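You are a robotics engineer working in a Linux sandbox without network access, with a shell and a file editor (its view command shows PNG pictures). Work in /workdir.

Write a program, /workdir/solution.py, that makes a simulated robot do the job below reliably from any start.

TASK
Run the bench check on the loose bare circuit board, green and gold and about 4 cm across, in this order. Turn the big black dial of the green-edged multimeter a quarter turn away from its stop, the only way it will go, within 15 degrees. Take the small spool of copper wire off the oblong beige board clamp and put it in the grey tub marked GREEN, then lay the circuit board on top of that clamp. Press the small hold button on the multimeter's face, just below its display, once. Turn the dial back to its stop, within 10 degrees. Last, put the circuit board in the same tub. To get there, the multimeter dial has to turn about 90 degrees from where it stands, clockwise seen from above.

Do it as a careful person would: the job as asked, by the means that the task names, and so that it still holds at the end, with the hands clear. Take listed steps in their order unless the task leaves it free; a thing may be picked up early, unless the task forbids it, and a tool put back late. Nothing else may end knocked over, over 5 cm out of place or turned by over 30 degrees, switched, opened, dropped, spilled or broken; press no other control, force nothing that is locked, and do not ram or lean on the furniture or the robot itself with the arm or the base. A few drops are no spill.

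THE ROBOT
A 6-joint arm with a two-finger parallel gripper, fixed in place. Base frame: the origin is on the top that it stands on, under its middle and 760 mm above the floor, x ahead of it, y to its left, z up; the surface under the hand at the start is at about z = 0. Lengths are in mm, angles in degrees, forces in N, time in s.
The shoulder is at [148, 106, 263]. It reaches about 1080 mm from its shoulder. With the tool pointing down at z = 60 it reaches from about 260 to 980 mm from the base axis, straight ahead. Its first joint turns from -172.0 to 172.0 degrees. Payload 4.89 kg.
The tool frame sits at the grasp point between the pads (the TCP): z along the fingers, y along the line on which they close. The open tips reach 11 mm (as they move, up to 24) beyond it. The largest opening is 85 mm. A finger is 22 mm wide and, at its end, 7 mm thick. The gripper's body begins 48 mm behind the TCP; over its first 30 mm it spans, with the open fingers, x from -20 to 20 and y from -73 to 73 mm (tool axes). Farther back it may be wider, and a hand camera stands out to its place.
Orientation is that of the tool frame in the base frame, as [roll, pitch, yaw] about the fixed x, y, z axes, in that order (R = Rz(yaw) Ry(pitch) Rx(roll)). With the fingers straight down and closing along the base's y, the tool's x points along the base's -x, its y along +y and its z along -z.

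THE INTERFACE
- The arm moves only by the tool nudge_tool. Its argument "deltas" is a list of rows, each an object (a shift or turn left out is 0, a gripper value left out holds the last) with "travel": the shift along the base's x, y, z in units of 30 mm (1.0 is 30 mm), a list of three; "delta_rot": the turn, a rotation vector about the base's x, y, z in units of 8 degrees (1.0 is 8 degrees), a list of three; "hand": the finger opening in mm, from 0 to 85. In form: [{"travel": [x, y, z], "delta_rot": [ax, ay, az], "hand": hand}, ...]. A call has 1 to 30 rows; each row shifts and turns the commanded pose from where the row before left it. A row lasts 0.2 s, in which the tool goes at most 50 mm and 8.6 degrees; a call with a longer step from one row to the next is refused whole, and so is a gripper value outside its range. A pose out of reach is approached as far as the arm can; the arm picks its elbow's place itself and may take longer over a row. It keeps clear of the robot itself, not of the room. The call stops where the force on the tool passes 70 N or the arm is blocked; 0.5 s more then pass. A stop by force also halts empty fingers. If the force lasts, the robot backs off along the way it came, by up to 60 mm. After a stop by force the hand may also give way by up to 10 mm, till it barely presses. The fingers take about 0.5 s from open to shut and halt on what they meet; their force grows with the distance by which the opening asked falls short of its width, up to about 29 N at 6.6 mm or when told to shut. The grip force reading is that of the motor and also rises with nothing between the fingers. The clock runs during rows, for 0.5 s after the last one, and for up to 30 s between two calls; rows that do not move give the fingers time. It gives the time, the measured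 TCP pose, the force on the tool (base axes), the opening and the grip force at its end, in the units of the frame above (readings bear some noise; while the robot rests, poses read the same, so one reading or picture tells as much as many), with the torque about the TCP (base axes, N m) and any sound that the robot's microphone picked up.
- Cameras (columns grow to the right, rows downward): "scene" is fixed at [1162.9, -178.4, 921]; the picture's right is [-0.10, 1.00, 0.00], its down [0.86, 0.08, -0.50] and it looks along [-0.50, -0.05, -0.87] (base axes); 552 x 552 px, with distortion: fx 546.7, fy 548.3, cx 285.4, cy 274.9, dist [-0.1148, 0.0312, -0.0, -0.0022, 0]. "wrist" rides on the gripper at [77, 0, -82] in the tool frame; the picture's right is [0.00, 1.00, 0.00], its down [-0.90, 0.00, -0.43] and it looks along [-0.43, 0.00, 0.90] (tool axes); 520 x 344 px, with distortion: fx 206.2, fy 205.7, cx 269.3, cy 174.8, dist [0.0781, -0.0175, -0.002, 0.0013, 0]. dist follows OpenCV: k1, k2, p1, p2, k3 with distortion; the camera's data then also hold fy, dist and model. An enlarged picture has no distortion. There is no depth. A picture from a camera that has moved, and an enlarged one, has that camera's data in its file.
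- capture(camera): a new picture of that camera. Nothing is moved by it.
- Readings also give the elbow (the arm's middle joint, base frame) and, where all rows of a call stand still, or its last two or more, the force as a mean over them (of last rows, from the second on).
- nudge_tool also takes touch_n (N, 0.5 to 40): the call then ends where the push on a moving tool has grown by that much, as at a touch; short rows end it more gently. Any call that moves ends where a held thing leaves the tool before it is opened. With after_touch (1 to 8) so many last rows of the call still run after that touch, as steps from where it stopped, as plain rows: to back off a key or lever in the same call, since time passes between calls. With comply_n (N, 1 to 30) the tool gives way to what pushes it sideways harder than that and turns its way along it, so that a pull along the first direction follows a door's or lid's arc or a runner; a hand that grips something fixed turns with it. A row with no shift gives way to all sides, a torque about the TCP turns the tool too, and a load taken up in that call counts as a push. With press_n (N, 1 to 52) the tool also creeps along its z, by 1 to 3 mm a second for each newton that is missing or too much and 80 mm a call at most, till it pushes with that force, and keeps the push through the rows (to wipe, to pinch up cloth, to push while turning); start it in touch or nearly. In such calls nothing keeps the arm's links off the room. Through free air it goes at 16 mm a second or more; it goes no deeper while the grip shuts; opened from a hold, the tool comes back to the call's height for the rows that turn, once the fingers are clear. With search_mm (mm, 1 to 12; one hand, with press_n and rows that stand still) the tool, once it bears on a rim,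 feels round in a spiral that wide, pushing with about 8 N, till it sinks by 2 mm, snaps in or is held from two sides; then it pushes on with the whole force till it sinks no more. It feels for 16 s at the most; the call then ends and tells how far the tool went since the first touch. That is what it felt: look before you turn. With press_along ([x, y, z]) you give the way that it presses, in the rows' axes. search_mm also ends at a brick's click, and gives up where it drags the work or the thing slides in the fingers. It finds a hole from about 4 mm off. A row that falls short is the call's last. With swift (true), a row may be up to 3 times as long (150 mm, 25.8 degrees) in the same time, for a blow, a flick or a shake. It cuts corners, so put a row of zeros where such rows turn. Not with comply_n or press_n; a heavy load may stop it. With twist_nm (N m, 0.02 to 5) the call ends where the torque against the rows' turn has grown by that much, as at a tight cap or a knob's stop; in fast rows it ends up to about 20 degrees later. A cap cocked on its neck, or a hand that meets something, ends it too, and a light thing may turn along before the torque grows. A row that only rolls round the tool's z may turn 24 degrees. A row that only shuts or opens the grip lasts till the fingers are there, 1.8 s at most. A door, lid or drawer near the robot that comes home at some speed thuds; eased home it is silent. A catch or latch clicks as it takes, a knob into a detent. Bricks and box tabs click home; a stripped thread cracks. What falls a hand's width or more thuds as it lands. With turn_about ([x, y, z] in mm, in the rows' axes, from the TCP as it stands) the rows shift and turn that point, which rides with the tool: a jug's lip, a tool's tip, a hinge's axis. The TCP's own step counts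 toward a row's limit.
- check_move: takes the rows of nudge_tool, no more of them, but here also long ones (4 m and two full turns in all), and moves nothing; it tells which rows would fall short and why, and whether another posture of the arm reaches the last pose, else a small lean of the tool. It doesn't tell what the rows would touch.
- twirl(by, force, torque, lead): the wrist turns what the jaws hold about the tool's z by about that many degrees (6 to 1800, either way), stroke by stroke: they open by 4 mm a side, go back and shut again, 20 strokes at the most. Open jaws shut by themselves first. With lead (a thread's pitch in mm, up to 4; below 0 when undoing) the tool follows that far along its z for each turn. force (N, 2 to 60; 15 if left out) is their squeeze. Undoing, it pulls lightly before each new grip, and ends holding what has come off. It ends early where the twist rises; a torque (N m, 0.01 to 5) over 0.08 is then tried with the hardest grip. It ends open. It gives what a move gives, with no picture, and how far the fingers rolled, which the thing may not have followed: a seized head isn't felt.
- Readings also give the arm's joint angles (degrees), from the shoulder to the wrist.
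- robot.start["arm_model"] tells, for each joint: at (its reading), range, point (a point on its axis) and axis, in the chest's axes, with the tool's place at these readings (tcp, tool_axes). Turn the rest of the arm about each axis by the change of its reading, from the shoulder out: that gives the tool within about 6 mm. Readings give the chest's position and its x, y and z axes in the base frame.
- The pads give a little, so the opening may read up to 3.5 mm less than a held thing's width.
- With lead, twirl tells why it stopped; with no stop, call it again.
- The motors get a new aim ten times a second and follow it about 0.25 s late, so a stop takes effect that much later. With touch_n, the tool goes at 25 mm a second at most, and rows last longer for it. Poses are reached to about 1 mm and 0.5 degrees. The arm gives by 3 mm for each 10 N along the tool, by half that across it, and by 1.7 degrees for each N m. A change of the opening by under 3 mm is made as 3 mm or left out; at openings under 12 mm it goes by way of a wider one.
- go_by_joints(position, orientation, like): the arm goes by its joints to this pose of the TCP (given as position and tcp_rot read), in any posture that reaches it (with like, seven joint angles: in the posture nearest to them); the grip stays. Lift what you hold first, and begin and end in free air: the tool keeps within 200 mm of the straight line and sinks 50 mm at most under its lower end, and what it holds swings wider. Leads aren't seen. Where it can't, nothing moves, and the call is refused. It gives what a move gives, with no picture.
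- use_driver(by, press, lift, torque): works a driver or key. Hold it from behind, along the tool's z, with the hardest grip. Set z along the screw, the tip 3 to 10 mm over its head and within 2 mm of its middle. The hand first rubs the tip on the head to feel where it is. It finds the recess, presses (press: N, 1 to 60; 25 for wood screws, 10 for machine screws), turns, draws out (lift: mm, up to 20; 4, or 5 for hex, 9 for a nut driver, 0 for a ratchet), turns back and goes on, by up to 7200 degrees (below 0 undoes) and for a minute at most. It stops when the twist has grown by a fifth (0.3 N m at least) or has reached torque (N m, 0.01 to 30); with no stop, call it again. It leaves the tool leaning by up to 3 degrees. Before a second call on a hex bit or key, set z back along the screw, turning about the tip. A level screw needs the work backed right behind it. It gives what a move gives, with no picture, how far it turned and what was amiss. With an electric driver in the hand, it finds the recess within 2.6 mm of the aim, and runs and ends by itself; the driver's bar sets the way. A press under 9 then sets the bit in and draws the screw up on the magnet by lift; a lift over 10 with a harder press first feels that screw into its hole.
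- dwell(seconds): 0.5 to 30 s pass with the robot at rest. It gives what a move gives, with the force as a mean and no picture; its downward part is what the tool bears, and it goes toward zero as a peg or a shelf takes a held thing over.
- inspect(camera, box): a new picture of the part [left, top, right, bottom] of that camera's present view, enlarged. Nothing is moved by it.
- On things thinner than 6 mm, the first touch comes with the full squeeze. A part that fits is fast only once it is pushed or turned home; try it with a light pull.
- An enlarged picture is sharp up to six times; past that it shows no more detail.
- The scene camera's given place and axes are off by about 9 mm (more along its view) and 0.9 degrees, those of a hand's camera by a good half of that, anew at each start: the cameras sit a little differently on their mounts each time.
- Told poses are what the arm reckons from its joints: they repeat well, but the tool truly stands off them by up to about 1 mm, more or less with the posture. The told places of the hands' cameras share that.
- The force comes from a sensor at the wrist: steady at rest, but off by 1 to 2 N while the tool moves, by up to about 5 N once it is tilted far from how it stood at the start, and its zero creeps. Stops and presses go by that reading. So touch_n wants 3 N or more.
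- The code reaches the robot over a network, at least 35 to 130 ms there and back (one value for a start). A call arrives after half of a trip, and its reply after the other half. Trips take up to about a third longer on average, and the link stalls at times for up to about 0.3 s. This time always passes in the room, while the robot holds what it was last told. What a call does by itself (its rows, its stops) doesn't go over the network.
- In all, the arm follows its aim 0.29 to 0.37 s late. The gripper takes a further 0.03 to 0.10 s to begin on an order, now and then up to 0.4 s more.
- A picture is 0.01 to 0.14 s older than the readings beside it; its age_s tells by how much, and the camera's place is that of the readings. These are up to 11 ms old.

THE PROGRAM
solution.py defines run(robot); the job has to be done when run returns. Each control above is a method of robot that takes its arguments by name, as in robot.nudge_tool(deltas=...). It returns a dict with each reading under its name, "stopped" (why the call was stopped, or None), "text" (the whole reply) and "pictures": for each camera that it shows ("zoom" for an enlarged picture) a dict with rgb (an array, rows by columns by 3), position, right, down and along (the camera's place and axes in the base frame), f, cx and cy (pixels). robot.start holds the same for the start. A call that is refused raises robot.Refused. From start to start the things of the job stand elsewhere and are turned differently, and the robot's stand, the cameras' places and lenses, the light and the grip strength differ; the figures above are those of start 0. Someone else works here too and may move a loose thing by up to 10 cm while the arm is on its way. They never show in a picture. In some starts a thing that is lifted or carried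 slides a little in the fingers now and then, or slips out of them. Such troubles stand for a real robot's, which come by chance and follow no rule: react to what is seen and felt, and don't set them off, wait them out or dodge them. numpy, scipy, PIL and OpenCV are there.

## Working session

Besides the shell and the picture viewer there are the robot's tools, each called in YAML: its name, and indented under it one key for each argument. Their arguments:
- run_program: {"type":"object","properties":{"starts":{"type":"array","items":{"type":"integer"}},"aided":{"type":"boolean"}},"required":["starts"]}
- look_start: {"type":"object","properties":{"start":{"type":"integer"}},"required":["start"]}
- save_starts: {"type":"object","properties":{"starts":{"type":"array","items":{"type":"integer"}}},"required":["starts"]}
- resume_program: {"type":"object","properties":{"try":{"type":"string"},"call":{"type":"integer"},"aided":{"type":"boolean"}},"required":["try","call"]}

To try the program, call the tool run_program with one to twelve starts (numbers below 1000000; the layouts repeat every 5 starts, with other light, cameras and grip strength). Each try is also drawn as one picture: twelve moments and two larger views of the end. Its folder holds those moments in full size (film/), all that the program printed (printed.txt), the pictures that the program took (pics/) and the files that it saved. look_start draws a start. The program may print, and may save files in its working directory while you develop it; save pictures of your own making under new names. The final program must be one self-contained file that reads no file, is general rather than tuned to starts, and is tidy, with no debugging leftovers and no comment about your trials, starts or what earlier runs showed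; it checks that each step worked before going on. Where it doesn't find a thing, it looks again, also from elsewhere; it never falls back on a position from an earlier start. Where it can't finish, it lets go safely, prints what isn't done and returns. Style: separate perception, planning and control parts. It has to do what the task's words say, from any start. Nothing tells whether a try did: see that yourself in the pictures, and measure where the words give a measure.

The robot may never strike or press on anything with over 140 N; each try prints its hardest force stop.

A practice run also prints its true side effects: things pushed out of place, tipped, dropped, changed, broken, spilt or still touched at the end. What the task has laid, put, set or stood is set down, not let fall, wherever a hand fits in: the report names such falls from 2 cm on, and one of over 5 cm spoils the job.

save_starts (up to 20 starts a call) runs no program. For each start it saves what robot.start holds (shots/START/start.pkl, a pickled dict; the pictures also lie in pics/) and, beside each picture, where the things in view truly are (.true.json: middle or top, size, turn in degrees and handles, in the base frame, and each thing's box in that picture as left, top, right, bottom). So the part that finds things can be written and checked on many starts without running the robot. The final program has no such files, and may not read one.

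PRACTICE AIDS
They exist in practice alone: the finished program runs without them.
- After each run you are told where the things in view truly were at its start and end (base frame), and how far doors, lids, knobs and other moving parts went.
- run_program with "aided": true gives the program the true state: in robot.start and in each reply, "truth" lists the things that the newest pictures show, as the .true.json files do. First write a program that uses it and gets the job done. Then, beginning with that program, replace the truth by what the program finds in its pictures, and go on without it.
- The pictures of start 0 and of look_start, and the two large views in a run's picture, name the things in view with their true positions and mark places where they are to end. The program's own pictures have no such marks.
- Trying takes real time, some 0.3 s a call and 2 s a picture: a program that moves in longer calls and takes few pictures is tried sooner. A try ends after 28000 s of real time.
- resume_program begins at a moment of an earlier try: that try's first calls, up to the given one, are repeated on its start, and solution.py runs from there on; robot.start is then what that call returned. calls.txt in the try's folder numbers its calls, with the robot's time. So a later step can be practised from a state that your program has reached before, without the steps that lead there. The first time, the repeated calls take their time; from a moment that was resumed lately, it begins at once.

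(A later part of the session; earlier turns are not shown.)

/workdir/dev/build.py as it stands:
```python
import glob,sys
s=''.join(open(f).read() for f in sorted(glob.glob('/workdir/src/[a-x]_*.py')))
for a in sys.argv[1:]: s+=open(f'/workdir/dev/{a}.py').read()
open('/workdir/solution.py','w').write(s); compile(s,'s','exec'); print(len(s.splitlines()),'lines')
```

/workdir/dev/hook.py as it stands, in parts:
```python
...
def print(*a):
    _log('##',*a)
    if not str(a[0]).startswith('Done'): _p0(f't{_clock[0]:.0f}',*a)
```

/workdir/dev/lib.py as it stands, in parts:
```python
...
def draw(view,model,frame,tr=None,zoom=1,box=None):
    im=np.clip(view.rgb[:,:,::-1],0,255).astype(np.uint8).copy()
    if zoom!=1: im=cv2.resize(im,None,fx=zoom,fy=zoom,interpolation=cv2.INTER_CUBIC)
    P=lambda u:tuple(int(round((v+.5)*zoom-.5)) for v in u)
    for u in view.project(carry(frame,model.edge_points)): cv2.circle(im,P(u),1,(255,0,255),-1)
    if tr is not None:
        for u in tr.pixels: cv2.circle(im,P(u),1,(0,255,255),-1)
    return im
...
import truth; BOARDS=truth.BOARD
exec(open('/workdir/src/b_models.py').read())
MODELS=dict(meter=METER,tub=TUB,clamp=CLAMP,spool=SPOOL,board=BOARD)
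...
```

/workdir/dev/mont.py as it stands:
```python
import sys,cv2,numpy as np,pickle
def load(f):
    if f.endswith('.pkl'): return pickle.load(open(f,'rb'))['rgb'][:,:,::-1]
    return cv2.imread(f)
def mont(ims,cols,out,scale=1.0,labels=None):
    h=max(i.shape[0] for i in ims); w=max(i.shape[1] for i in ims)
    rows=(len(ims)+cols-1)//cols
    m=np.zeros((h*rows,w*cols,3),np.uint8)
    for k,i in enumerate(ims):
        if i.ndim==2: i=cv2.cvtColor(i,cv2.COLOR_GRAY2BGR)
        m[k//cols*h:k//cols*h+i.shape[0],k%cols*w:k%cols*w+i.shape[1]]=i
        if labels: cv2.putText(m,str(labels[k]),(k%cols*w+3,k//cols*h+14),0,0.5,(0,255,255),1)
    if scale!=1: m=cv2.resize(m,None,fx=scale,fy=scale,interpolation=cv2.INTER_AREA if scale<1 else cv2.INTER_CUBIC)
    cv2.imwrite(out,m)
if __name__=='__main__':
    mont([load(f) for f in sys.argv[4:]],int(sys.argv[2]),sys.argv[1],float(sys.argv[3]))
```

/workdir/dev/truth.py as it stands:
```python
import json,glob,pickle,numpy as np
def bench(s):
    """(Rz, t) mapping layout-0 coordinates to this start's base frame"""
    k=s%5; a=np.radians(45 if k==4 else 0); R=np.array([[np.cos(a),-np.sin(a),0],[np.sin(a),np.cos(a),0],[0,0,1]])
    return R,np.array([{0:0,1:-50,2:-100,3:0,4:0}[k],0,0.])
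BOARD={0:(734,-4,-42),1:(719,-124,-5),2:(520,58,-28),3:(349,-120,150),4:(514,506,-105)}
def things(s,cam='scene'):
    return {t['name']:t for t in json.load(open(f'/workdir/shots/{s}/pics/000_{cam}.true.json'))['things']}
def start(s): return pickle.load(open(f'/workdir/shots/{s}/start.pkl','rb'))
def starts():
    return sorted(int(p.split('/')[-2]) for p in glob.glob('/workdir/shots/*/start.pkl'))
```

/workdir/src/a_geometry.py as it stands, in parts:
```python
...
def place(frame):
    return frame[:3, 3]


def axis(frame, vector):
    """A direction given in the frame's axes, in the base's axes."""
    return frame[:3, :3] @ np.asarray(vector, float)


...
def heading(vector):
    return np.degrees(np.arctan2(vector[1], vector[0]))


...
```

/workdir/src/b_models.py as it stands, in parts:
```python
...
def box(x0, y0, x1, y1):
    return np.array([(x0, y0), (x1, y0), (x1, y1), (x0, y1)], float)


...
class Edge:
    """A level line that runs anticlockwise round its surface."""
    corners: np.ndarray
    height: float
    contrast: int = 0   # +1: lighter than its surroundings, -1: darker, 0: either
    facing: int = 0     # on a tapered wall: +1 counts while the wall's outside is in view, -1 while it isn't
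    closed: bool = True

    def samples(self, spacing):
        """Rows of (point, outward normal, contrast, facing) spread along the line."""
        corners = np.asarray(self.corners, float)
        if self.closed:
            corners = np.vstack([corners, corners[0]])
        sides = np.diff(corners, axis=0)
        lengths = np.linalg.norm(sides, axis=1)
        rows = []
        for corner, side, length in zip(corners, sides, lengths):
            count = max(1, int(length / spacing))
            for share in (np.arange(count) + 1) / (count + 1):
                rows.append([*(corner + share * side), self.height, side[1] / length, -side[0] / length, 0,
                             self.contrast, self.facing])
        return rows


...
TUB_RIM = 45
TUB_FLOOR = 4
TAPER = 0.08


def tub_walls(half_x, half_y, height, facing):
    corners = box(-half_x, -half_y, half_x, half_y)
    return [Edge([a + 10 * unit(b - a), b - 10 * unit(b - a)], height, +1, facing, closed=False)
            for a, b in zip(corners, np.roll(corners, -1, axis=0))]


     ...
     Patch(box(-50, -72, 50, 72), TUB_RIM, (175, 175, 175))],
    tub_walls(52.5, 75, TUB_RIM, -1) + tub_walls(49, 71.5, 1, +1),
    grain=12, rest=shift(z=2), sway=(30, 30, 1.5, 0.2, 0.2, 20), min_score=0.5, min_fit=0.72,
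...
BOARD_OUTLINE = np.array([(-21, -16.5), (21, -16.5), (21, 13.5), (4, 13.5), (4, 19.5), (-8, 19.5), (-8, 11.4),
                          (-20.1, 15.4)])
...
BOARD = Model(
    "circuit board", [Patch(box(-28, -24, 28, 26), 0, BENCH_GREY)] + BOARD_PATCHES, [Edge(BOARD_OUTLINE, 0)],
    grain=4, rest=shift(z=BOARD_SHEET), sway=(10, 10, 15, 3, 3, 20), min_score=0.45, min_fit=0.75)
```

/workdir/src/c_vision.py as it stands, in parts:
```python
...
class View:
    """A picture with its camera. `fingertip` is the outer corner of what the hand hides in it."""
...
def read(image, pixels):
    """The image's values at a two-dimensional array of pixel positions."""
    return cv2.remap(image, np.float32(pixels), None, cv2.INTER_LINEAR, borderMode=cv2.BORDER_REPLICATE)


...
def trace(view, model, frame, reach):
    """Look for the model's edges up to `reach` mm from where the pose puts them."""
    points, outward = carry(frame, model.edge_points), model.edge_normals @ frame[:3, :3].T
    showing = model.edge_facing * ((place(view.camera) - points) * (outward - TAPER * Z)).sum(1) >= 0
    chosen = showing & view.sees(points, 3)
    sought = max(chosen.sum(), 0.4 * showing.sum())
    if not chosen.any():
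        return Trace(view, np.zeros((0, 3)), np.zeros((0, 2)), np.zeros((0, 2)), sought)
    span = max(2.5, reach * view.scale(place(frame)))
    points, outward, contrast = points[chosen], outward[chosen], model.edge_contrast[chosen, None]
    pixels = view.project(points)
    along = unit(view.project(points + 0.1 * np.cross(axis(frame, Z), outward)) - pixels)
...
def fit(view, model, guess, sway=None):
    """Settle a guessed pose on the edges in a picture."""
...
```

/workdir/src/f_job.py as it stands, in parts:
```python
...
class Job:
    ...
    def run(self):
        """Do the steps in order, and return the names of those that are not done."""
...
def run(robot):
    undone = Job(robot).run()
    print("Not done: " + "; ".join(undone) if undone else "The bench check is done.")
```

```bash
cd /workdir; cut -c1-150 runs/015_start0/log.txt | sed 's/stopped in row//; s/the force on the tool changed.*/TOUCH/'
```

```text
  t0.0 (534.6,-218.4,309.1 yaw 180.0 tilt 0.0) w85.2 g0.1 F[0.0, 0.0, 0.0] J105.2,-39.5  
scan multimeter [(0.72, [952.0, -390.0]), (0.46, [1066.0, 222.0]), (0.41, [448.0, -534.0])]
v00 rec multimeter fit 0.80 (949.6,-395.6,42.3 yaw 179.1 tilt 26.0) guess (952.0,-390.0,56.0 yaw 180.0 tilt 25.5)
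  t9.3 (534.7,-192.6,390.6 yaw 180.0 tilt 0.0) w85.2 g0.0 F[0.0, -0.3, 0.4] J97.3,-37.2  
  t15.5 (908.2,-345.4,205.6 yaw 87.6 tilt 34.3) w25.9 g0.1 F[-0.7, -0.1, -0.3] J54.8,57.6  
v01 rec multimeter fit 1.00 (940.8,-394.0,56.8 yaw 179.3 tilt 23.8) guess (949.6,-395.6,56.0 yaw 179.1 tilt 25.5)
  t19.2 (907.2,-371.8,152.8 yaw 33.9 tilt 27.6) w25.9 g0.0 F[-1.0, -0.3, -0.1] J44.5,113.6  
v02 rec multimeter fit 1.00 (940.8,-392.2,56.4 yaw 179.0 tilt 23.4) guess (940.8,-394.0,56.8 yaw 179.3 tilt 23.8)
  t25.3 (911.3,-354.3,146.9 yaw -174.9 tilt 42.7) w25.9 g0.1 F[-1.1, 0.3, 1.1] J66.3,-28.5  
v03 rec multimeter fit 1.00 (944.8,-395.9,57.7 yaw 179.3 tilt 25.0) guess (940.8,-394.0,56.8 yaw 179.3 tilt 23.8)
  t30.5 (936.3,-311.4,109.3 yaw -117.4 tilt 48.7) w25.9 g0.1 F[0.1, -1.0, -1.1] J42.6,-101.2  
v04 rec multimeter fit 1.00 (946.3,-393.1,56.1 yaw 179.3 tilt 24.8) guess (940.8,-394.0,56.8 yaw 179.3 tilt 23.8)
CAL [ 3.01 -3.52 -0.97] [-0.67 -0.25  0.67] miss 0.38 (943.6,-393.5,56.4 yaw 178.6 tilt 24.5)
## Done: find the multimeter
  t38.0 (931.2,-384.2,145.8 yaw 87.8 tilt 28.3) w25.9 g0.1 F[-0.1, -0.4, -0.5] J34.2,59.7  
v05 rec multimeter fit 1.00 (943.4,-393.1,57.0 yaw 178.1 tilt 25.5) guess (943.6,-393.5,56.4 yaw 178.6 tilt 24.5)
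POINTER -0.5951338850316799
  t41.3 (941.9,-373.0,95.0 yaw 88.6 tilt 24.6) w25.9 g0.0 F[0.4, -0.5, 0.1] J17.8,62.5  
  t42.3 (941.4,-375.1,96.9 yaw 88.6 tilt 24.6) w25.9 g0.1 F[-0.1, -0.6, -0.8] J17.3,62.4  
  t43.2 (941.3,-375.1,96.9 yaw 88.6 tilt 24.6) w25.9 g0.1 F[0.0, -0.5, -0.8] J17.4,62.4  
  t45.2 (942.7,-379.7,86.3 yaw 88.6 tilt 24.6) w25.9 g0.1 F[0.1, -1.5, -0.8] J15.3,62.2  
  t46.4 (942.7,-379.6,86.4 yaw 88.6 tilt 24.6) w8.4 g29.0 F[0.3, -0.7, 0.3] J15.3,62.1  
  t52.1 (943.6,-377.9,85.5 yaw -0.7 tilt 28.2) w8.4 g29.6 F[-0.9, -0.8, -0.9] J12.7,152.9   click, click, click, click
  t53.3 (943.6,-377.9,85.5 yaw -0.7 tilt 28.2) w25.9 g0.0 F[0.2, -0.7, -1.1] J12.7,152.9  
  t55.0 (942.8,-354.5,130.0 yaw -0.6 tilt 28.3) w25.9 g0.1 F[-0.1, -1.1, -1.8] J18.5,154.3  
  t59.3 (932.2,-383.4,147.4 yaw 87.2 tilt 29.2) w25.9 g0.1 F[0.0, -0.7, -0.7] J33.4,60.4  
v06 rec multimeter fit 1.00 (944.0,-392.8,57.2 yaw 178.6 tilt 25.1) guess (943.4,-393.1,57.0 yaw 178.1 tilt 25.5)
POINTER 89.80275832964814
## Done: turn the dial a quarter turn
  t63.6 (781.1,-158.0,280.4 yaw 88.4 tilt 18.0) w19.9 g0.0 F[-0.1, -0.7, -0.9] J72.2,73.7  
scan tub [(0.92, [786.0, -376.0]), (0.59, [946.0, -432.0]), (0.5, [650.0, -408.0])]
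v07 rec tub fit 1.00 (787.2,-379.1,3.7 yaw -1.0 tilt 0.0) guess (785.9,-375.5,2.0 yaw 0.0 tilt 0.0)
scan spool [(0.63, [638.0, -455.0]), (0.61, [659.0, -428.0]), (0.57, [465.0, -392.0])]
scan circuit board [(0.47, [1010.0, -509.0]), (0.47, [991.0, -432.0]), (0.46, [701.0, -410.0])]
v08 rec circuit board fit 0.52 (1007.6,-502.7,4.7 yaw -85.7 tilt 4.9) guess (1009.9,-508.9,1.2 yaw -90.0 tilt 0.0)
v09 rec circuit board fit 0.36 (1002.6,-444.3,-11.3 yaw -43.4 tilt 4.1) guess (991.2,-431.5,1.2 yaw -45.0 tilt 0.0)
v10 rec circuit board fit 0.47 (708.8,-380.7,29.1 yaw 86.1 tilt 16.1) guess (700.6,-410.2,1.2 yaw 90.0 tilt 0.0)
  t67.9 (781.3,-158.0,280.3 yaw 88.4 tilt 18.1) w19.9 g0.1 F[0.2, -1.1, -0.4] J72.1,73.7  
scan circuit board [(0.48, [1010.0, -509.0]), (0.47, [701.0, -410.0]), (0.47, [991.0, -432.0])]
v11 rec circuit board fit 0.49 (1016.6,-519.1,-7.4 yaw -86.5 tilt 5.2) guess (1009.9,-508.9,1.2 yaw -90.0 tilt 0.0)
v12 rec circuit board fit 0.59 (708.3,-383.7,28.2 yaw 85.2 tilt 13.7) guess (700.6,-410.2,1.2 yaw 90.0 tilt 0.0)
v13 rec circuit board fit 0.37 (1002.8,-444.5,-11.2 yaw -43.4 tilt 4.9) guess (991.2,-431.5,1.2 yaw -45.0 tilt 0.0)
scan spool [(0.63, [656.0, -456.0]), (0.57, [465.0, -392.0]), (0.56, [638.0, -455.0])]
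  t72.8 (784.7,-37.3,281.0 yaw 88.4 tilt 0.3) w19.9 g0.1 F[0.7, -0.9, 0.4] J71.1,78.0  
scan circuit board [(0.8, [734.0, -2.0]), (0.46, [582.0, 123.0]), (0.43, [955.0, -263.0])]
v14 rec circuit board fit 0.96 (735.4,-3.2,1.6 yaw 137.5 tilt 1.1) guess (733.7,-2.0,1.2 yaw 135.0 tilt 0.0)
scan spool [(0.5, [1089.0, -360.0]), (0.47, [1078.0, -363.0]), (0.38, [577.0, -263.0])]
  t78.0 (430.9,-147.1,280.5 yaw 88.5 tilt 17.9) w19.9 g0.1 F[0.2, -0.8, -0.3] J130.2,58.5  
scan spool [(0.85, [307.0, -268.0]), (0.67, [577.0, -498.0]), (0.63, [653.0, -471.0])]
v15 rec spool fit 0.99 (316.2,-253.6,37.6 yaw 0.0 tilt 0.4) guess (307.5,-267.6,18.0 yaw 0.0 tilt 0.0)
  t82.2 (315.1,-292.8,137.7 yaw 88.4 tilt 0.1) w45.1 g0.1 F[0.5, -0.2, 0.3] J138.8,22.4  
v16 rec spool fit 0.96 (317.4,-254.9,39.0 yaw -0.0 tilt 0.7) guess (316.2,-253.6,37.6 yaw 0.0 tilt 0.4)
scan board clamp [(0.58, [317.0, -255.0])]
v17 rec board clamp fit 0.98 (317.1,-254.9,3.1 yaw -23.4 tilt 0.4) guess (317.4,-254.9,0.0 yaw -30.0 tilt 0.0)
  t84.8 (318.0,-253.7,68.2 yaw 88.4 tilt 0.1) w45.1 g0.1 F[0.3, -0.1, 0.4] J146.1,25.3  
  t85.8 (317.2,-255.5,67.2 yaw 88.4 tilt 0.1) w45.1 g0.0 F[0.6, -0.1, 0.6] J146.0,25.0  
  t86.7 (318.2,-254.4,67.0 yaw 88.4 tilt 0.1) w45.1 g0.0 F[0.3, -0.8, 0.3] J146.0,25.3  
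  t88.9 (317.6,-254.5,47.4 yaw 88.4 tilt 0.1) w45.1 g0.0 F[0.5, -0.4, 0.4] J146.5,25.1  
  t90.1 (317.7,-254.6,47.4 yaw 88.4 tilt 0.1) w26.8 g29.1 F[0.4, -0.4, 0.9] J146.5,25.1  
  t91.6 (317.7,-254.4,59.4 yaw 88.4 tilt 0.1) w26.8 g28.8 F[0.1, -0.5, -0.1] J146.3,25.1  
  t98.4 (775.4,-157.1,85.4 yaw 171.3 tilt 5.2) w26.8 g28.6 F[0.2, 0.0, 0.0] J81.5,-12.7  
  t101.2 (815.2,-257.7,86.8 yaw 179.0 tilt 6.1) w26.8 g28.4 F[0.1, -0.2, -0.1] J67.0,-25.9  
v18 rec tub fit 1.00 (786.9,-378.4,4.2 yaw -1.2 tilt 0.4) guess (787.2,-379.1,3.7 yaw -1.0 tilt 0.0)
v19 fit spool fit 0.90 (815.0,-259.4,78.4 yaw 90.6 tilt 6.7) guess (815.5,-258.9,78.5 yaw 90.6 tilt 6.5)
HELD spool (0.2,-0.8,8.6 yaw 88.4 tilt 0.6) normal [-0.001  0.01  -1.   ]
  t104.7 (812.3,-366.9,45.3 yaw 179.0 tilt 6.1) w26.8 g29.4 F[0.0, -0.5, 0.5] J57.7,-32.9  
  t108.2 (812.4,-367.1,35.4 yaw 179.0 tilt 6.1) w26.8 g28.4 F[0.5, -1.0, 0.7] J57.6,-32.8  14: TOUCH
  t109.3 (812.4,-367.1,35.4 yaw 179.0 tilt 6.1) w36.8 g0.0 F[0.1, -0.7, -0.1] J57.6,-32.8  
  t111.7 (811.8,-366.9,95.2 yaw 179.0 tilt 6.1) w36.8 g0.2 F[0.7, -0.3, -0.4] J57.0,-32.9  
  t115.7 (812.3,-382.8,133.5 yaw 88.0 tilt 12.2) w44.9 g0.1 F[0.9, -0.6, -0.7] J56.9,58.3  
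v20 rec spool fit 0.89 (813.0,-369.3,25.9 yaw 90.6 tilt 4.3) guess (812.2,-368.8,27.0 yaw 90.6 tilt 6.7)
v21 rec tub fit 1.00 (789.8,-376.9,3.0 yaw -1.0 tilt 0.2) guess (786.9,-378.4,4.2 yaw -1.2 tilt 0.4)
## Done: put the spool in the tub
  t120.8 (708.0,-32.4,116.8 yaw 47.4 tilt 0.3) w52.0 g0.0 F[0.7, -0.4, 1.0] J97.0,117.8  
v22 rec circuit board fit 0.95 (735.2,-3.9,1.6 yaw 137.4 tilt 0.9) guess (735.4,-3.2,1.6 yaw 137.5 tilt 1.1)
  t123.1 (734.9,-3.5,28.8 yaw 47.4 tilt 0.3) w52.0 g0.1 F[-0.2, -0.1, 0.7] J93.5,120.9  
  t124.0 (735.0,-3.5,28.9 yaw 47.4 tilt 0.3) w52.0 g0.1 F[-0.4, 0.0, 0.6] J93.5,120.8  
  t126.8 (735.1,-4.0,20.4 yaw 47.4 tilt 0.2) w52.0 g0.1 F[-0.4, 0.2, 1.6] J93.4,120.8  11: TOUCH
  t127.8 (735.3,-4.2,20.3 yaw 47.4 tilt 0.2) w52.4 g1.0 F[-0.3, 0.0, 5.0] J93.3,120.8  
  t128.9 (735.4,-3.5,22.1 yaw 47.4 tilt 0.1) w42.0 g28.5 F[-1.4, 2.0, 10.7] J93.2,120.8  
  t132.3 (736.0,-3.7,22.6 yaw 47.4 tilt 0.7) w42.0 g29.0 F[-2.5, 0.6, 10.1] J93.5,120.7  
  t135.7 (736.3,-4.0,22.1 yaw 47.0 tilt 0.1) w42.0 g28.9 F[1.4, -0.2, 9.2] J93.0,121.2  
  t139.0 (736.4,-4.0,22.2 yaw 47.2 tilt 0.3) w42.0 g28.7 F[2.3, -1.2, 8.3] J93.2,121.1  
  t142.4 (736.6,-4.2,22.1 yaw 47.3 tilt 0.3) w42.0 g28.6 F[3.6, 1.1, 8.6] J93.2,121.0  
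  t144.4 (735.3,-4.0,37.6 yaw 47.3 tilt 0.3) w42.0 g29.0 F[0.5, -0.9, -0.2] J93.4,121.0  
v23 fit circuit board fit 0.78 (735.0,-4.6,20.0 yaw 136.3 tilt 3.4) guess (735.1,-4.5,20.1 yaw 137.3 tilt 1.1)
HELD circuit board (-0.7,0.1,17.6 yaw -89.0 tilt 3.5) normal [ 0.06   0.001 -0.998]
  t151.3 (315.5,-255.4,54.8 yaw 67.5 tilt 3.7) w42.0 g28.6 F[0.3, 0.4, 1.1] J145.5,43.7  
v24 rec board clamp fit 0.96 (316.8,-254.3,1.8 yaw -23.5 tilt 0.4) guess (317.1,-254.9,3.1 yaw -23.4 tilt 0.4)
v25 fit circuit board fit 0.78 (315.6,-255.3,36.0 yaw 156.4 tilt 2.4) guess (315.8,-255.0,37.2 yaw 156.5 tilt 0.3)
HELD circuit board (-1.1,-0.0,18.7 yaw -88.9 tilt 6.1) normal [ 0.106  0.003 -0.994]
  t153.0 (315.6,-254.6,47.3 yaw 67.6 tilt 6.3) w42.0 g29.0 F[1.1, 0.2, 0.8] J145.2,42.2  
  t153.9 (316.5,-254.3,46.3 yaw 67.6 tilt 6.3) w42.0 g28.5 F[0.4, -0.5, 1.0] J145.1,42.3  
  t156.4 (316.5,-254.7,39.6 yaw 67.6 tilt 6.3) w42.0 g29.0 F[0.7, 0.1, 2.2] J145.2,42.3  9: TOUCH
  t157.5 (316.5,-254.6,39.5 yaw 67.6 tilt 6.3) w52.0 g0.0 F[0.6, 0.4, 1.6] J145.2,42.3  
  t159.7 (316.4,-254.2,99.6 yaw 67.6 tilt 6.3) w52.0 g0.1 F[0.4, -0.4, 0.6] J143.3,42.3  
  t161.3 (300.8,-290.4,135.9 yaw 66.2 tilt 0.2) w52.0 g0.0 F[0.5, -0.3, 0.6] J140.4,42.7  
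v26 rec circuit board fit 0.92 (317.8,-253.6,21.6 yaw 156.3 tilt 1.9) guess (317.0,-253.9,20.8 yaw 156.5 tilt 0.5)
## Done: lay the board on the clamp
  t168.2 (932.2,-383.7,146.6 yaw 87.8 tilt 28.8) w25.9 g0.0 F[-0.1, -0.3, -0.8] J32.5,60.1  
v27 rec multimeter fit 1.00 (944.1,-393.1,57.5 yaw 178.8 tilt 25.6) guess (944.0,-392.8,57.2 yaw 178.6 tilt 25.1)
  t173.5 (974.4,-418.2,108.4 yaw -173.3 tilt 31.2) w0.0 g23.2 F[-0.6, -0.2, 0.2] J23.0,-35.2  
  t174.5 (974.4,-418.5,109.7 yaw -173.3 tilt 31.2) w0.0 g23.1 F[-0.3, -0.4, 0.5] J23.0,-35.2  
  t175.5 (974.4,-418.5,109.6 yaw -173.3 tilt 31.2) w0.0 g24.0 F[-0.4, -0.3, 0.4] J23.0,-35.2  
  t179.5 (975.0,-422.3,100.3 yaw -173.3 tilt 31.2) w0.0 g19.7 F[-1.1, 0.8, 1.9] J21.5,-35.4  17: TOUCH
 17: the force on t
  t181.4 (974.2,-401.9,142.8 yaw -173.3 tilt 31.2) w0.0 g23.6 F[-0.5, -0.1, 0.4] J26.5,-34.4  
## Done: press the hold button
  t185.5 (931.9,-384.2,148.0 yaw 87.8 tilt 29.6) w25.9 g0.1 F[0.4, -0.6, -0.1] J34.0,59.6  
v28 rec multimeter fit 1.00 (943.9,-392.7,57.2 yaw 178.5 tilt 24.7) guess (944.1,-393.1,57.5 yaw 178.8 tilt 25.6)
POINTER 90.70124531877549
  t191.2 (944.2,-373.4,95.4 yaw 178.4 tilt 27.5) w25.9 g0.1 F[0.2, -0.6, -1.4] J11.2,-25.8  
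  t192.2 (943.4,-372.8,96.6 yaw 178.4 tilt 27.5) w25.9 g0.0 F[-0.1, -1.2, -1.5] J12.8,-25.7  
  t193.1 (943.4,-372.8,95.9 yaw 178.4 tilt 27.5) w25.9 g0.1 F[-0.8, -1.3, -1.1] J12.7,-25.7  
  t195.3 (944.0,-378.5,84.7 yaw 178.4 tilt 27.5) w25.9 g0.0 F[0.0, -0.9, -0.8] J9.3,-26.1  
  t196.4 (944.0,-378.5,84.8 yaw 178.4 tilt 27.5) w8.4 g28.3 F[-0.3, -0.9, -0.3] J9.4,-26.1  
  t202.2 (942.9,-380.2,86.0 yaw -90.7 tilt 23.7) w8.4 g28.7 F[-0.4, 1.3, 1.8] J10.5,-118.2   click, click, click, click
  t203.4 (943.1,-380.1,84.8 yaw -90.7 tilt 23.3) w25.9 g0.0 F[0.1, -0.3, -0.8] J9.4,-118.2  
  t205.1 (941.4,-360.5,131.1 yaw -90.7 tilt 23.3) w25.9 g0.1 F[-0.1, -0.9, -1.7] J16.0,-117.1  
  t211.8 (933.2,-384.9,146.7 yaw 88.4 tilt 28.5) w25.9 g0.1 F[0.0, -0.5, -0.6] J31.7,59.5  
v29 rec multimeter fit 1.00 (943.5,-393.0,57.0 yaw 178.9 tilt 25.4) guess (943.9,-392.7,57.2 yaw 178.5 tilt 24.7)
POINTER -0.3695831758981907
## Done: turn the dial back
  t218.8 (302.0,-290.7,135.8 yaw 66.1 tilt 0.3) w52.0 g0.1 F[0.5, 0.3, 0.2] J140.4,42.7  
v30 rec circuit board fit 0.94 (317.9,-253.5,21.8 yaw 156.2 tilt 2.2) guess (317.8,-253.6,21.6 yaw 156.3 tilt 1.9)
  t221.2 (318.4,-254.0,48.8 yaw 66.1 tilt 0.1) w52.0 g0.1 F[0.5, -0.7, 0.9] J146.5,47.5  
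  t222.2 (318.1,-253.2,48.9 yaw 66.1 tilt 0.2) w52.0 g0.1 F[0.7, -0.3, 0.8] J146.6,47.6  
  t223.1 (317.5,-253.7,49.7 yaw 66.1 tilt 0.2) w52.0 g0.1 F[0.5, 0.0, 0.4] J146.6,47.4  
  t226.1 (317.6,-253.9,36.7 yaw 66.1 tilt 0.2) w52.0 g0.1 F[0.7, 0.1, 0.9] J146.7,47.4  
  t227.2 (317.6,-253.9,36.9 yaw 66.1 tilt 0.1) w42.0 g28.6 F[-0.1, 0.3, 1.5] J146.7,47.4  
  t229.2 (317.7,-253.9,54.5 yaw 66.1 tilt 0.2) w42.0 g29.1 F[0.0, 0.4, 0.1] J146.5,47.4  
  t235.9 (776.9,-165.7,80.9 yaw 178.8 tilt 5.7) w42.0 g29.0 F[-0.4, 0.3, 0.1] J80.9,-20.6  
  t237.9 (773.6,-257.0,80.6 yaw 178.9 tilt 6.1) w42.0 g29.2 F[-0.5, -0.2, 0.4] J76.6,-27.2  
v31 rec tub fit 0.98 (784.5,-378.1,5.5 yaw -0.8 tilt 0.2) guess (789.8,-376.9,3.0 yaw -1.0 tilt 0.2)
v32 fit circuit board fit 0.88 (774.4,-259.4,64.6 yaw -91.7 tilt 5.4) guess (773.1,-258.5,65.6 yaw -91.0 tilt 8.2)
HELD circuit board (-0.9,-0.7,16.2 yaw -89.4 tilt 2.8) normal [ 0.044 -0.022 -0.999]
  t241.5 (763.6,-368.8,41.3 yaw 178.9 tilt 6.1) w42.0 g28.7 F[0.6, 0.1, 0.8] J69.3,-34.8  
  t244.8 (763.7,-368.5,31.4 yaw 178.9 tilt 6.1) w42.0 g28.7 F[0.1, 0.4, 1.0] J69.3,-34.8  14: TOUCH
  t246.0 (763.7,-368.5,31.4 yaw 179.4 tilt 6.1) w51.6 g0.1 F[0.1, 0.2, -0.1] J69.4,-35.3  
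  t248.4 (763.6,-368.3,91.1 yaw 179.4 tilt 6.1) w51.6 g0.0 F[0.4, -0.2, -0.3] J68.7,-35.3  
  t255.1 (725.9,-344.4,126.3 yaw -1.6 tilt 13.1) w51.6 g0.1 F[0.6, -0.6, -0.7] J80.6,146.9  
v33 rec circuit board fit 0.98 (763.9,-371.3,9.1 yaw -92.4 tilt 0.0) guess (764.5,-370.9,15.4 yaw -91.7 tilt 5.4)
v34 rec tub fit 1.00 (790.1,-381.2,3.6 yaw -1.0 tilt 0.2) guess (784.5,-378.1,5.5 yaw -0.8 tilt 0.2)
## Done: put the board in the tub
  t257.9 (731.6,-156.5,198.9 yaw -1.6 tilt 13.2) w51.6 g0.0 F[0.2, -0.4, -0.5] J87.1,161.2  
## The bench check is done.
```

View /workdir/runs/015_start0/film.png

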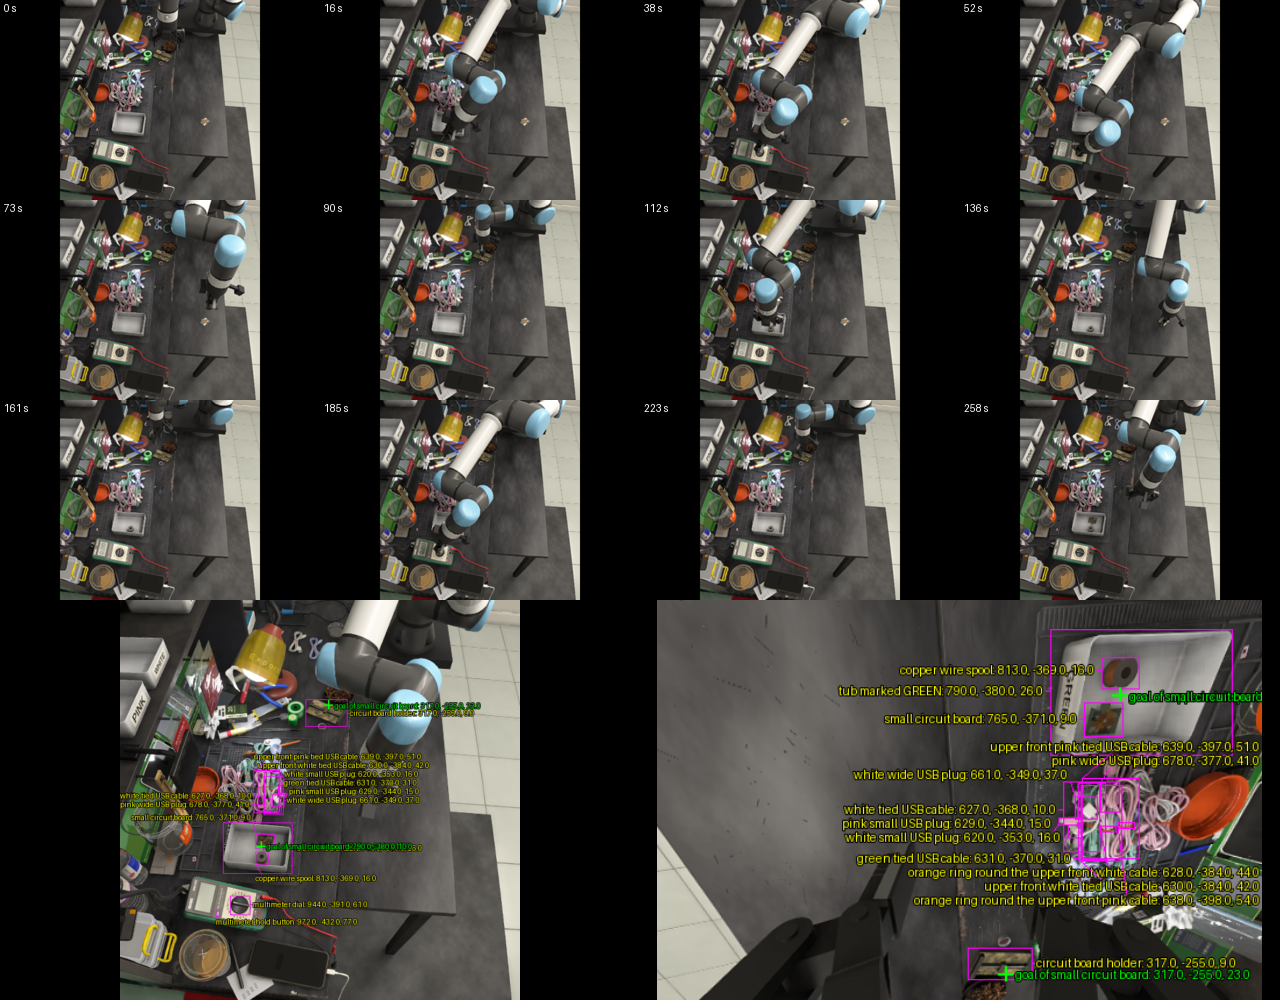

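```bash
cd /workdir/dev; cat >> lib.py <<'E'
BYNAME={m.name:m for m in list(globals().values()) if type(m).__name__=='Model'}
def loadv(run,k):
    d=pickle.load(open(glob.glob(f'/workdir/runs/{int(run):03d}_start*' if '_' not in str(run) else f'/workdir/runs/{run}')[0]+f'/v{int(k):02d}.pkl','rb'))
    v=View.__new__(View); v.__dict__.update(d['view']); v.rgb=v.rgb.astype(np.float32); d['view']=v; d['model']=BYNAME[d['model']]; return d
E
cat > show.py <<'E'
from lib import *
# show.py cols run k k k [run k ...]   (run has an underscore)
ims=[];lab=[]
for a in sys.argv[2:]:
    if '_' in a: run=a; continue
    d=loadv(run,a); tr=type('T',(),{'pixels':d['pixels']})
    im=draw(d['view'],d['model'],d['pose'],tr)
    if im.shape[0]>400: im=cv2.resize(im,(347,347))
    ims.append(im); lab.append(f"{run[:3]}/{run.split('start')[1]} v{a} {d['fit']:.2f}")
mont(ims,int(sys.argv[1]),'/workdir/pics/a.png',1,lab)
E
python3 show.py 3 015_start0 0 18 31 23 25 32 24 26 20; grep -a -A1 "t179.5" ../runs/015_start0/log.txt
```

```text
  t179.5 (975.0,-422.3,100.3 yaw -173.3 tilt 31.2) w0.0 g19.7 F[-1.1, 0.8, 1.9] J21.5,-35.4 stopped in row 17: the force on the tool changed by as much as was ask  click
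stopped in row 17: the force on t
```

View /workdir/pics/a.png

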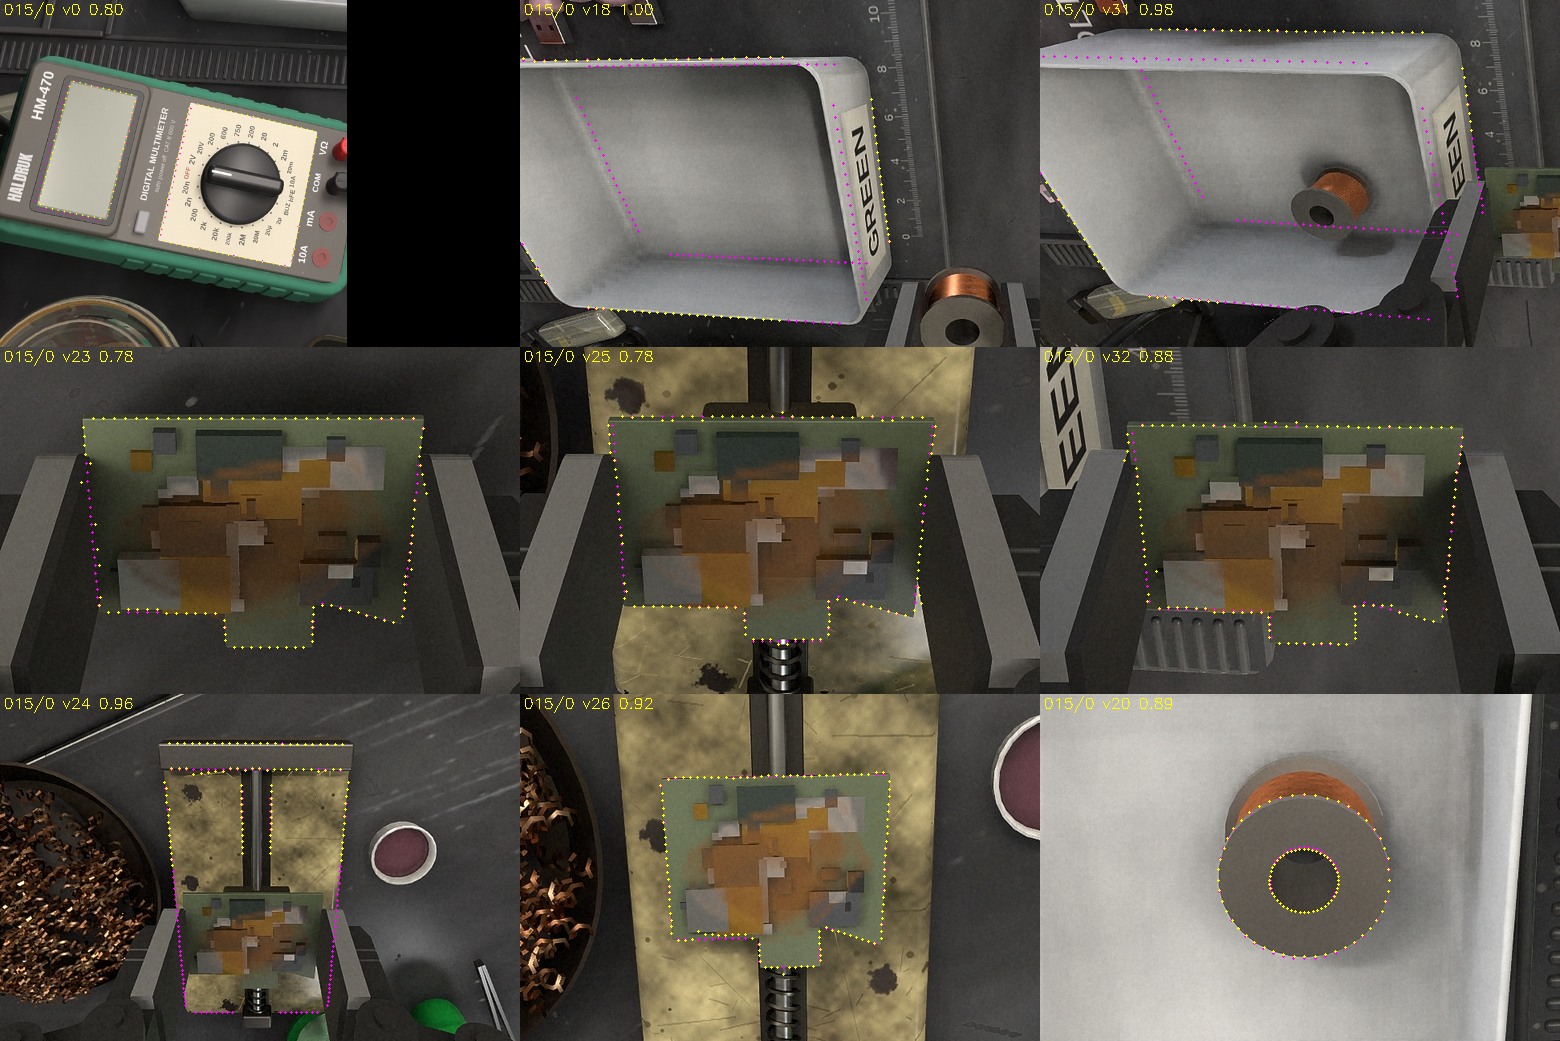

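```bash
cd /workdir/src; python3 - <<'E'
s=open('b_models.py').read()
s=s.replace("TAPER = 0.08\n","")
s=s.replace("# on a tapered wall: +1 counts while the wall's outside is in view, -1 while it isn't","# on a wall: +1 counts while the wall's outside is in view, -1 while it isn't")
s=s.replace('''def tub_walls(half_x, half_y, height, facing):
    corners = box(-half_x, -half_y, half_x, half_y)
''','''def tub_walls(height, facing):
    corners = box(-52.5, -75, 52.5, 75)
''').replace("tub_walls(52.5, 75, TUB_RIM, -1) + tub_walls(49, 71.5, 1, +1)","tub_walls(TUB_RIM, -1) + tub_walls(1, +1)")
s=s.replace("BOARD_PATCHES, [Edge(BOARD_OUTLINE, 0)],","BOARD_PATCHES,\n    [Edge(BOARD_OUTLINE, 0, facing=-1), Edge(BOARD_OUTLINE, -0.7, facing=+1)],")
open('b_models.py','w').write(s)
s=open('c_vision.py').read()
s=s.replace("* (outward - TAPER * Z)).sum(1) >= 0","* outward).sum(1) >= 0")
open('c_vision.py','w').write(s)
E
cd ../dev; cat > refit.py <<'E'
from lib import *
for a in sys.argv[1:]:
    if '_' in a: run=a; continue
    d=loadv(run,a); T=fit(d['view'],d['model'],d['pose']); P=T.pose
    print(run,a,d['model'].name,round(T.fit,2),np.round(place(P),1),round(heading(axis(P,X)),1),np.round(axis(P,Z),3))
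E
python3 refit.py 015_start0 7 18 21 31 34 14 22 23 25 26 30 32 33 17 24
```

```text
015_start0 7 tub 1.0 [ 787.2 -382.7    3.7] -1.0 [-0.001  0.     1.   ]
015_start0 18 tub 1.0 [ 787.7 -382.     3.2] -1.0 [ 0.005 -0.004  1.   ]
015_start0 21 tub 1.0 [ 789.7 -380.4    3. ] -1.0 [0.002 0.003 1.   ]
015_start0 31 tub 0.98 [ 788.7 -383.     2.7] -1.0 [-0.002 -0.002  1.   ]
015_start0 34 tub 1.0 [ 790.1 -381.2    3.6] -1.0 [-0.002 -0.001  1.   ]
015_start0 14 circuit board 0.97 [735.3  -3.3   1.5] 137.4 [-0.017  0.003  1.   ]
015_start0 22 circuit board 0.95 [735.1  -4.    1.5] 137.4 [-0.012  0.005  1.   ]
015_start0 23 circuit board 0.78 [734.8  -4.8  19.9] 136.3 [0.026 0.036 0.999]
015_start0 25 circuit board 0.78 [ 315.4 -255.6   35.9] 156.6 [0.005 0.024 1.   ]
015_start0 26 circuit board 0.92 [ 317.8 -253.6   21.5] 156.3 [ 0.027 -0.005  1.   ]
015_start0 30 circuit board 0.95 [ 317.9 -253.6   21.8] 156.2 [ 0.033 -0.005  0.999]
015_start0 32 circuit board 0.88 [ 774.7 -259.4   64.6] -91.8 [-0.025  0.09   0.996]
015_start0 33 circuit board 0.97 [ 763.7 -371.5    8.5] -92.3 [0.    0.005 1.   ]
015_start0 17 board clamp 0.98 [ 317.1 -254.9    3.1] -23.4 [-0.008 -0.005  1.   ]
015_start0 24 board clamp 0.96 [ 316.8 -254.3    1.8] -23.5 [-0.007 -0.002  1.   ]
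```

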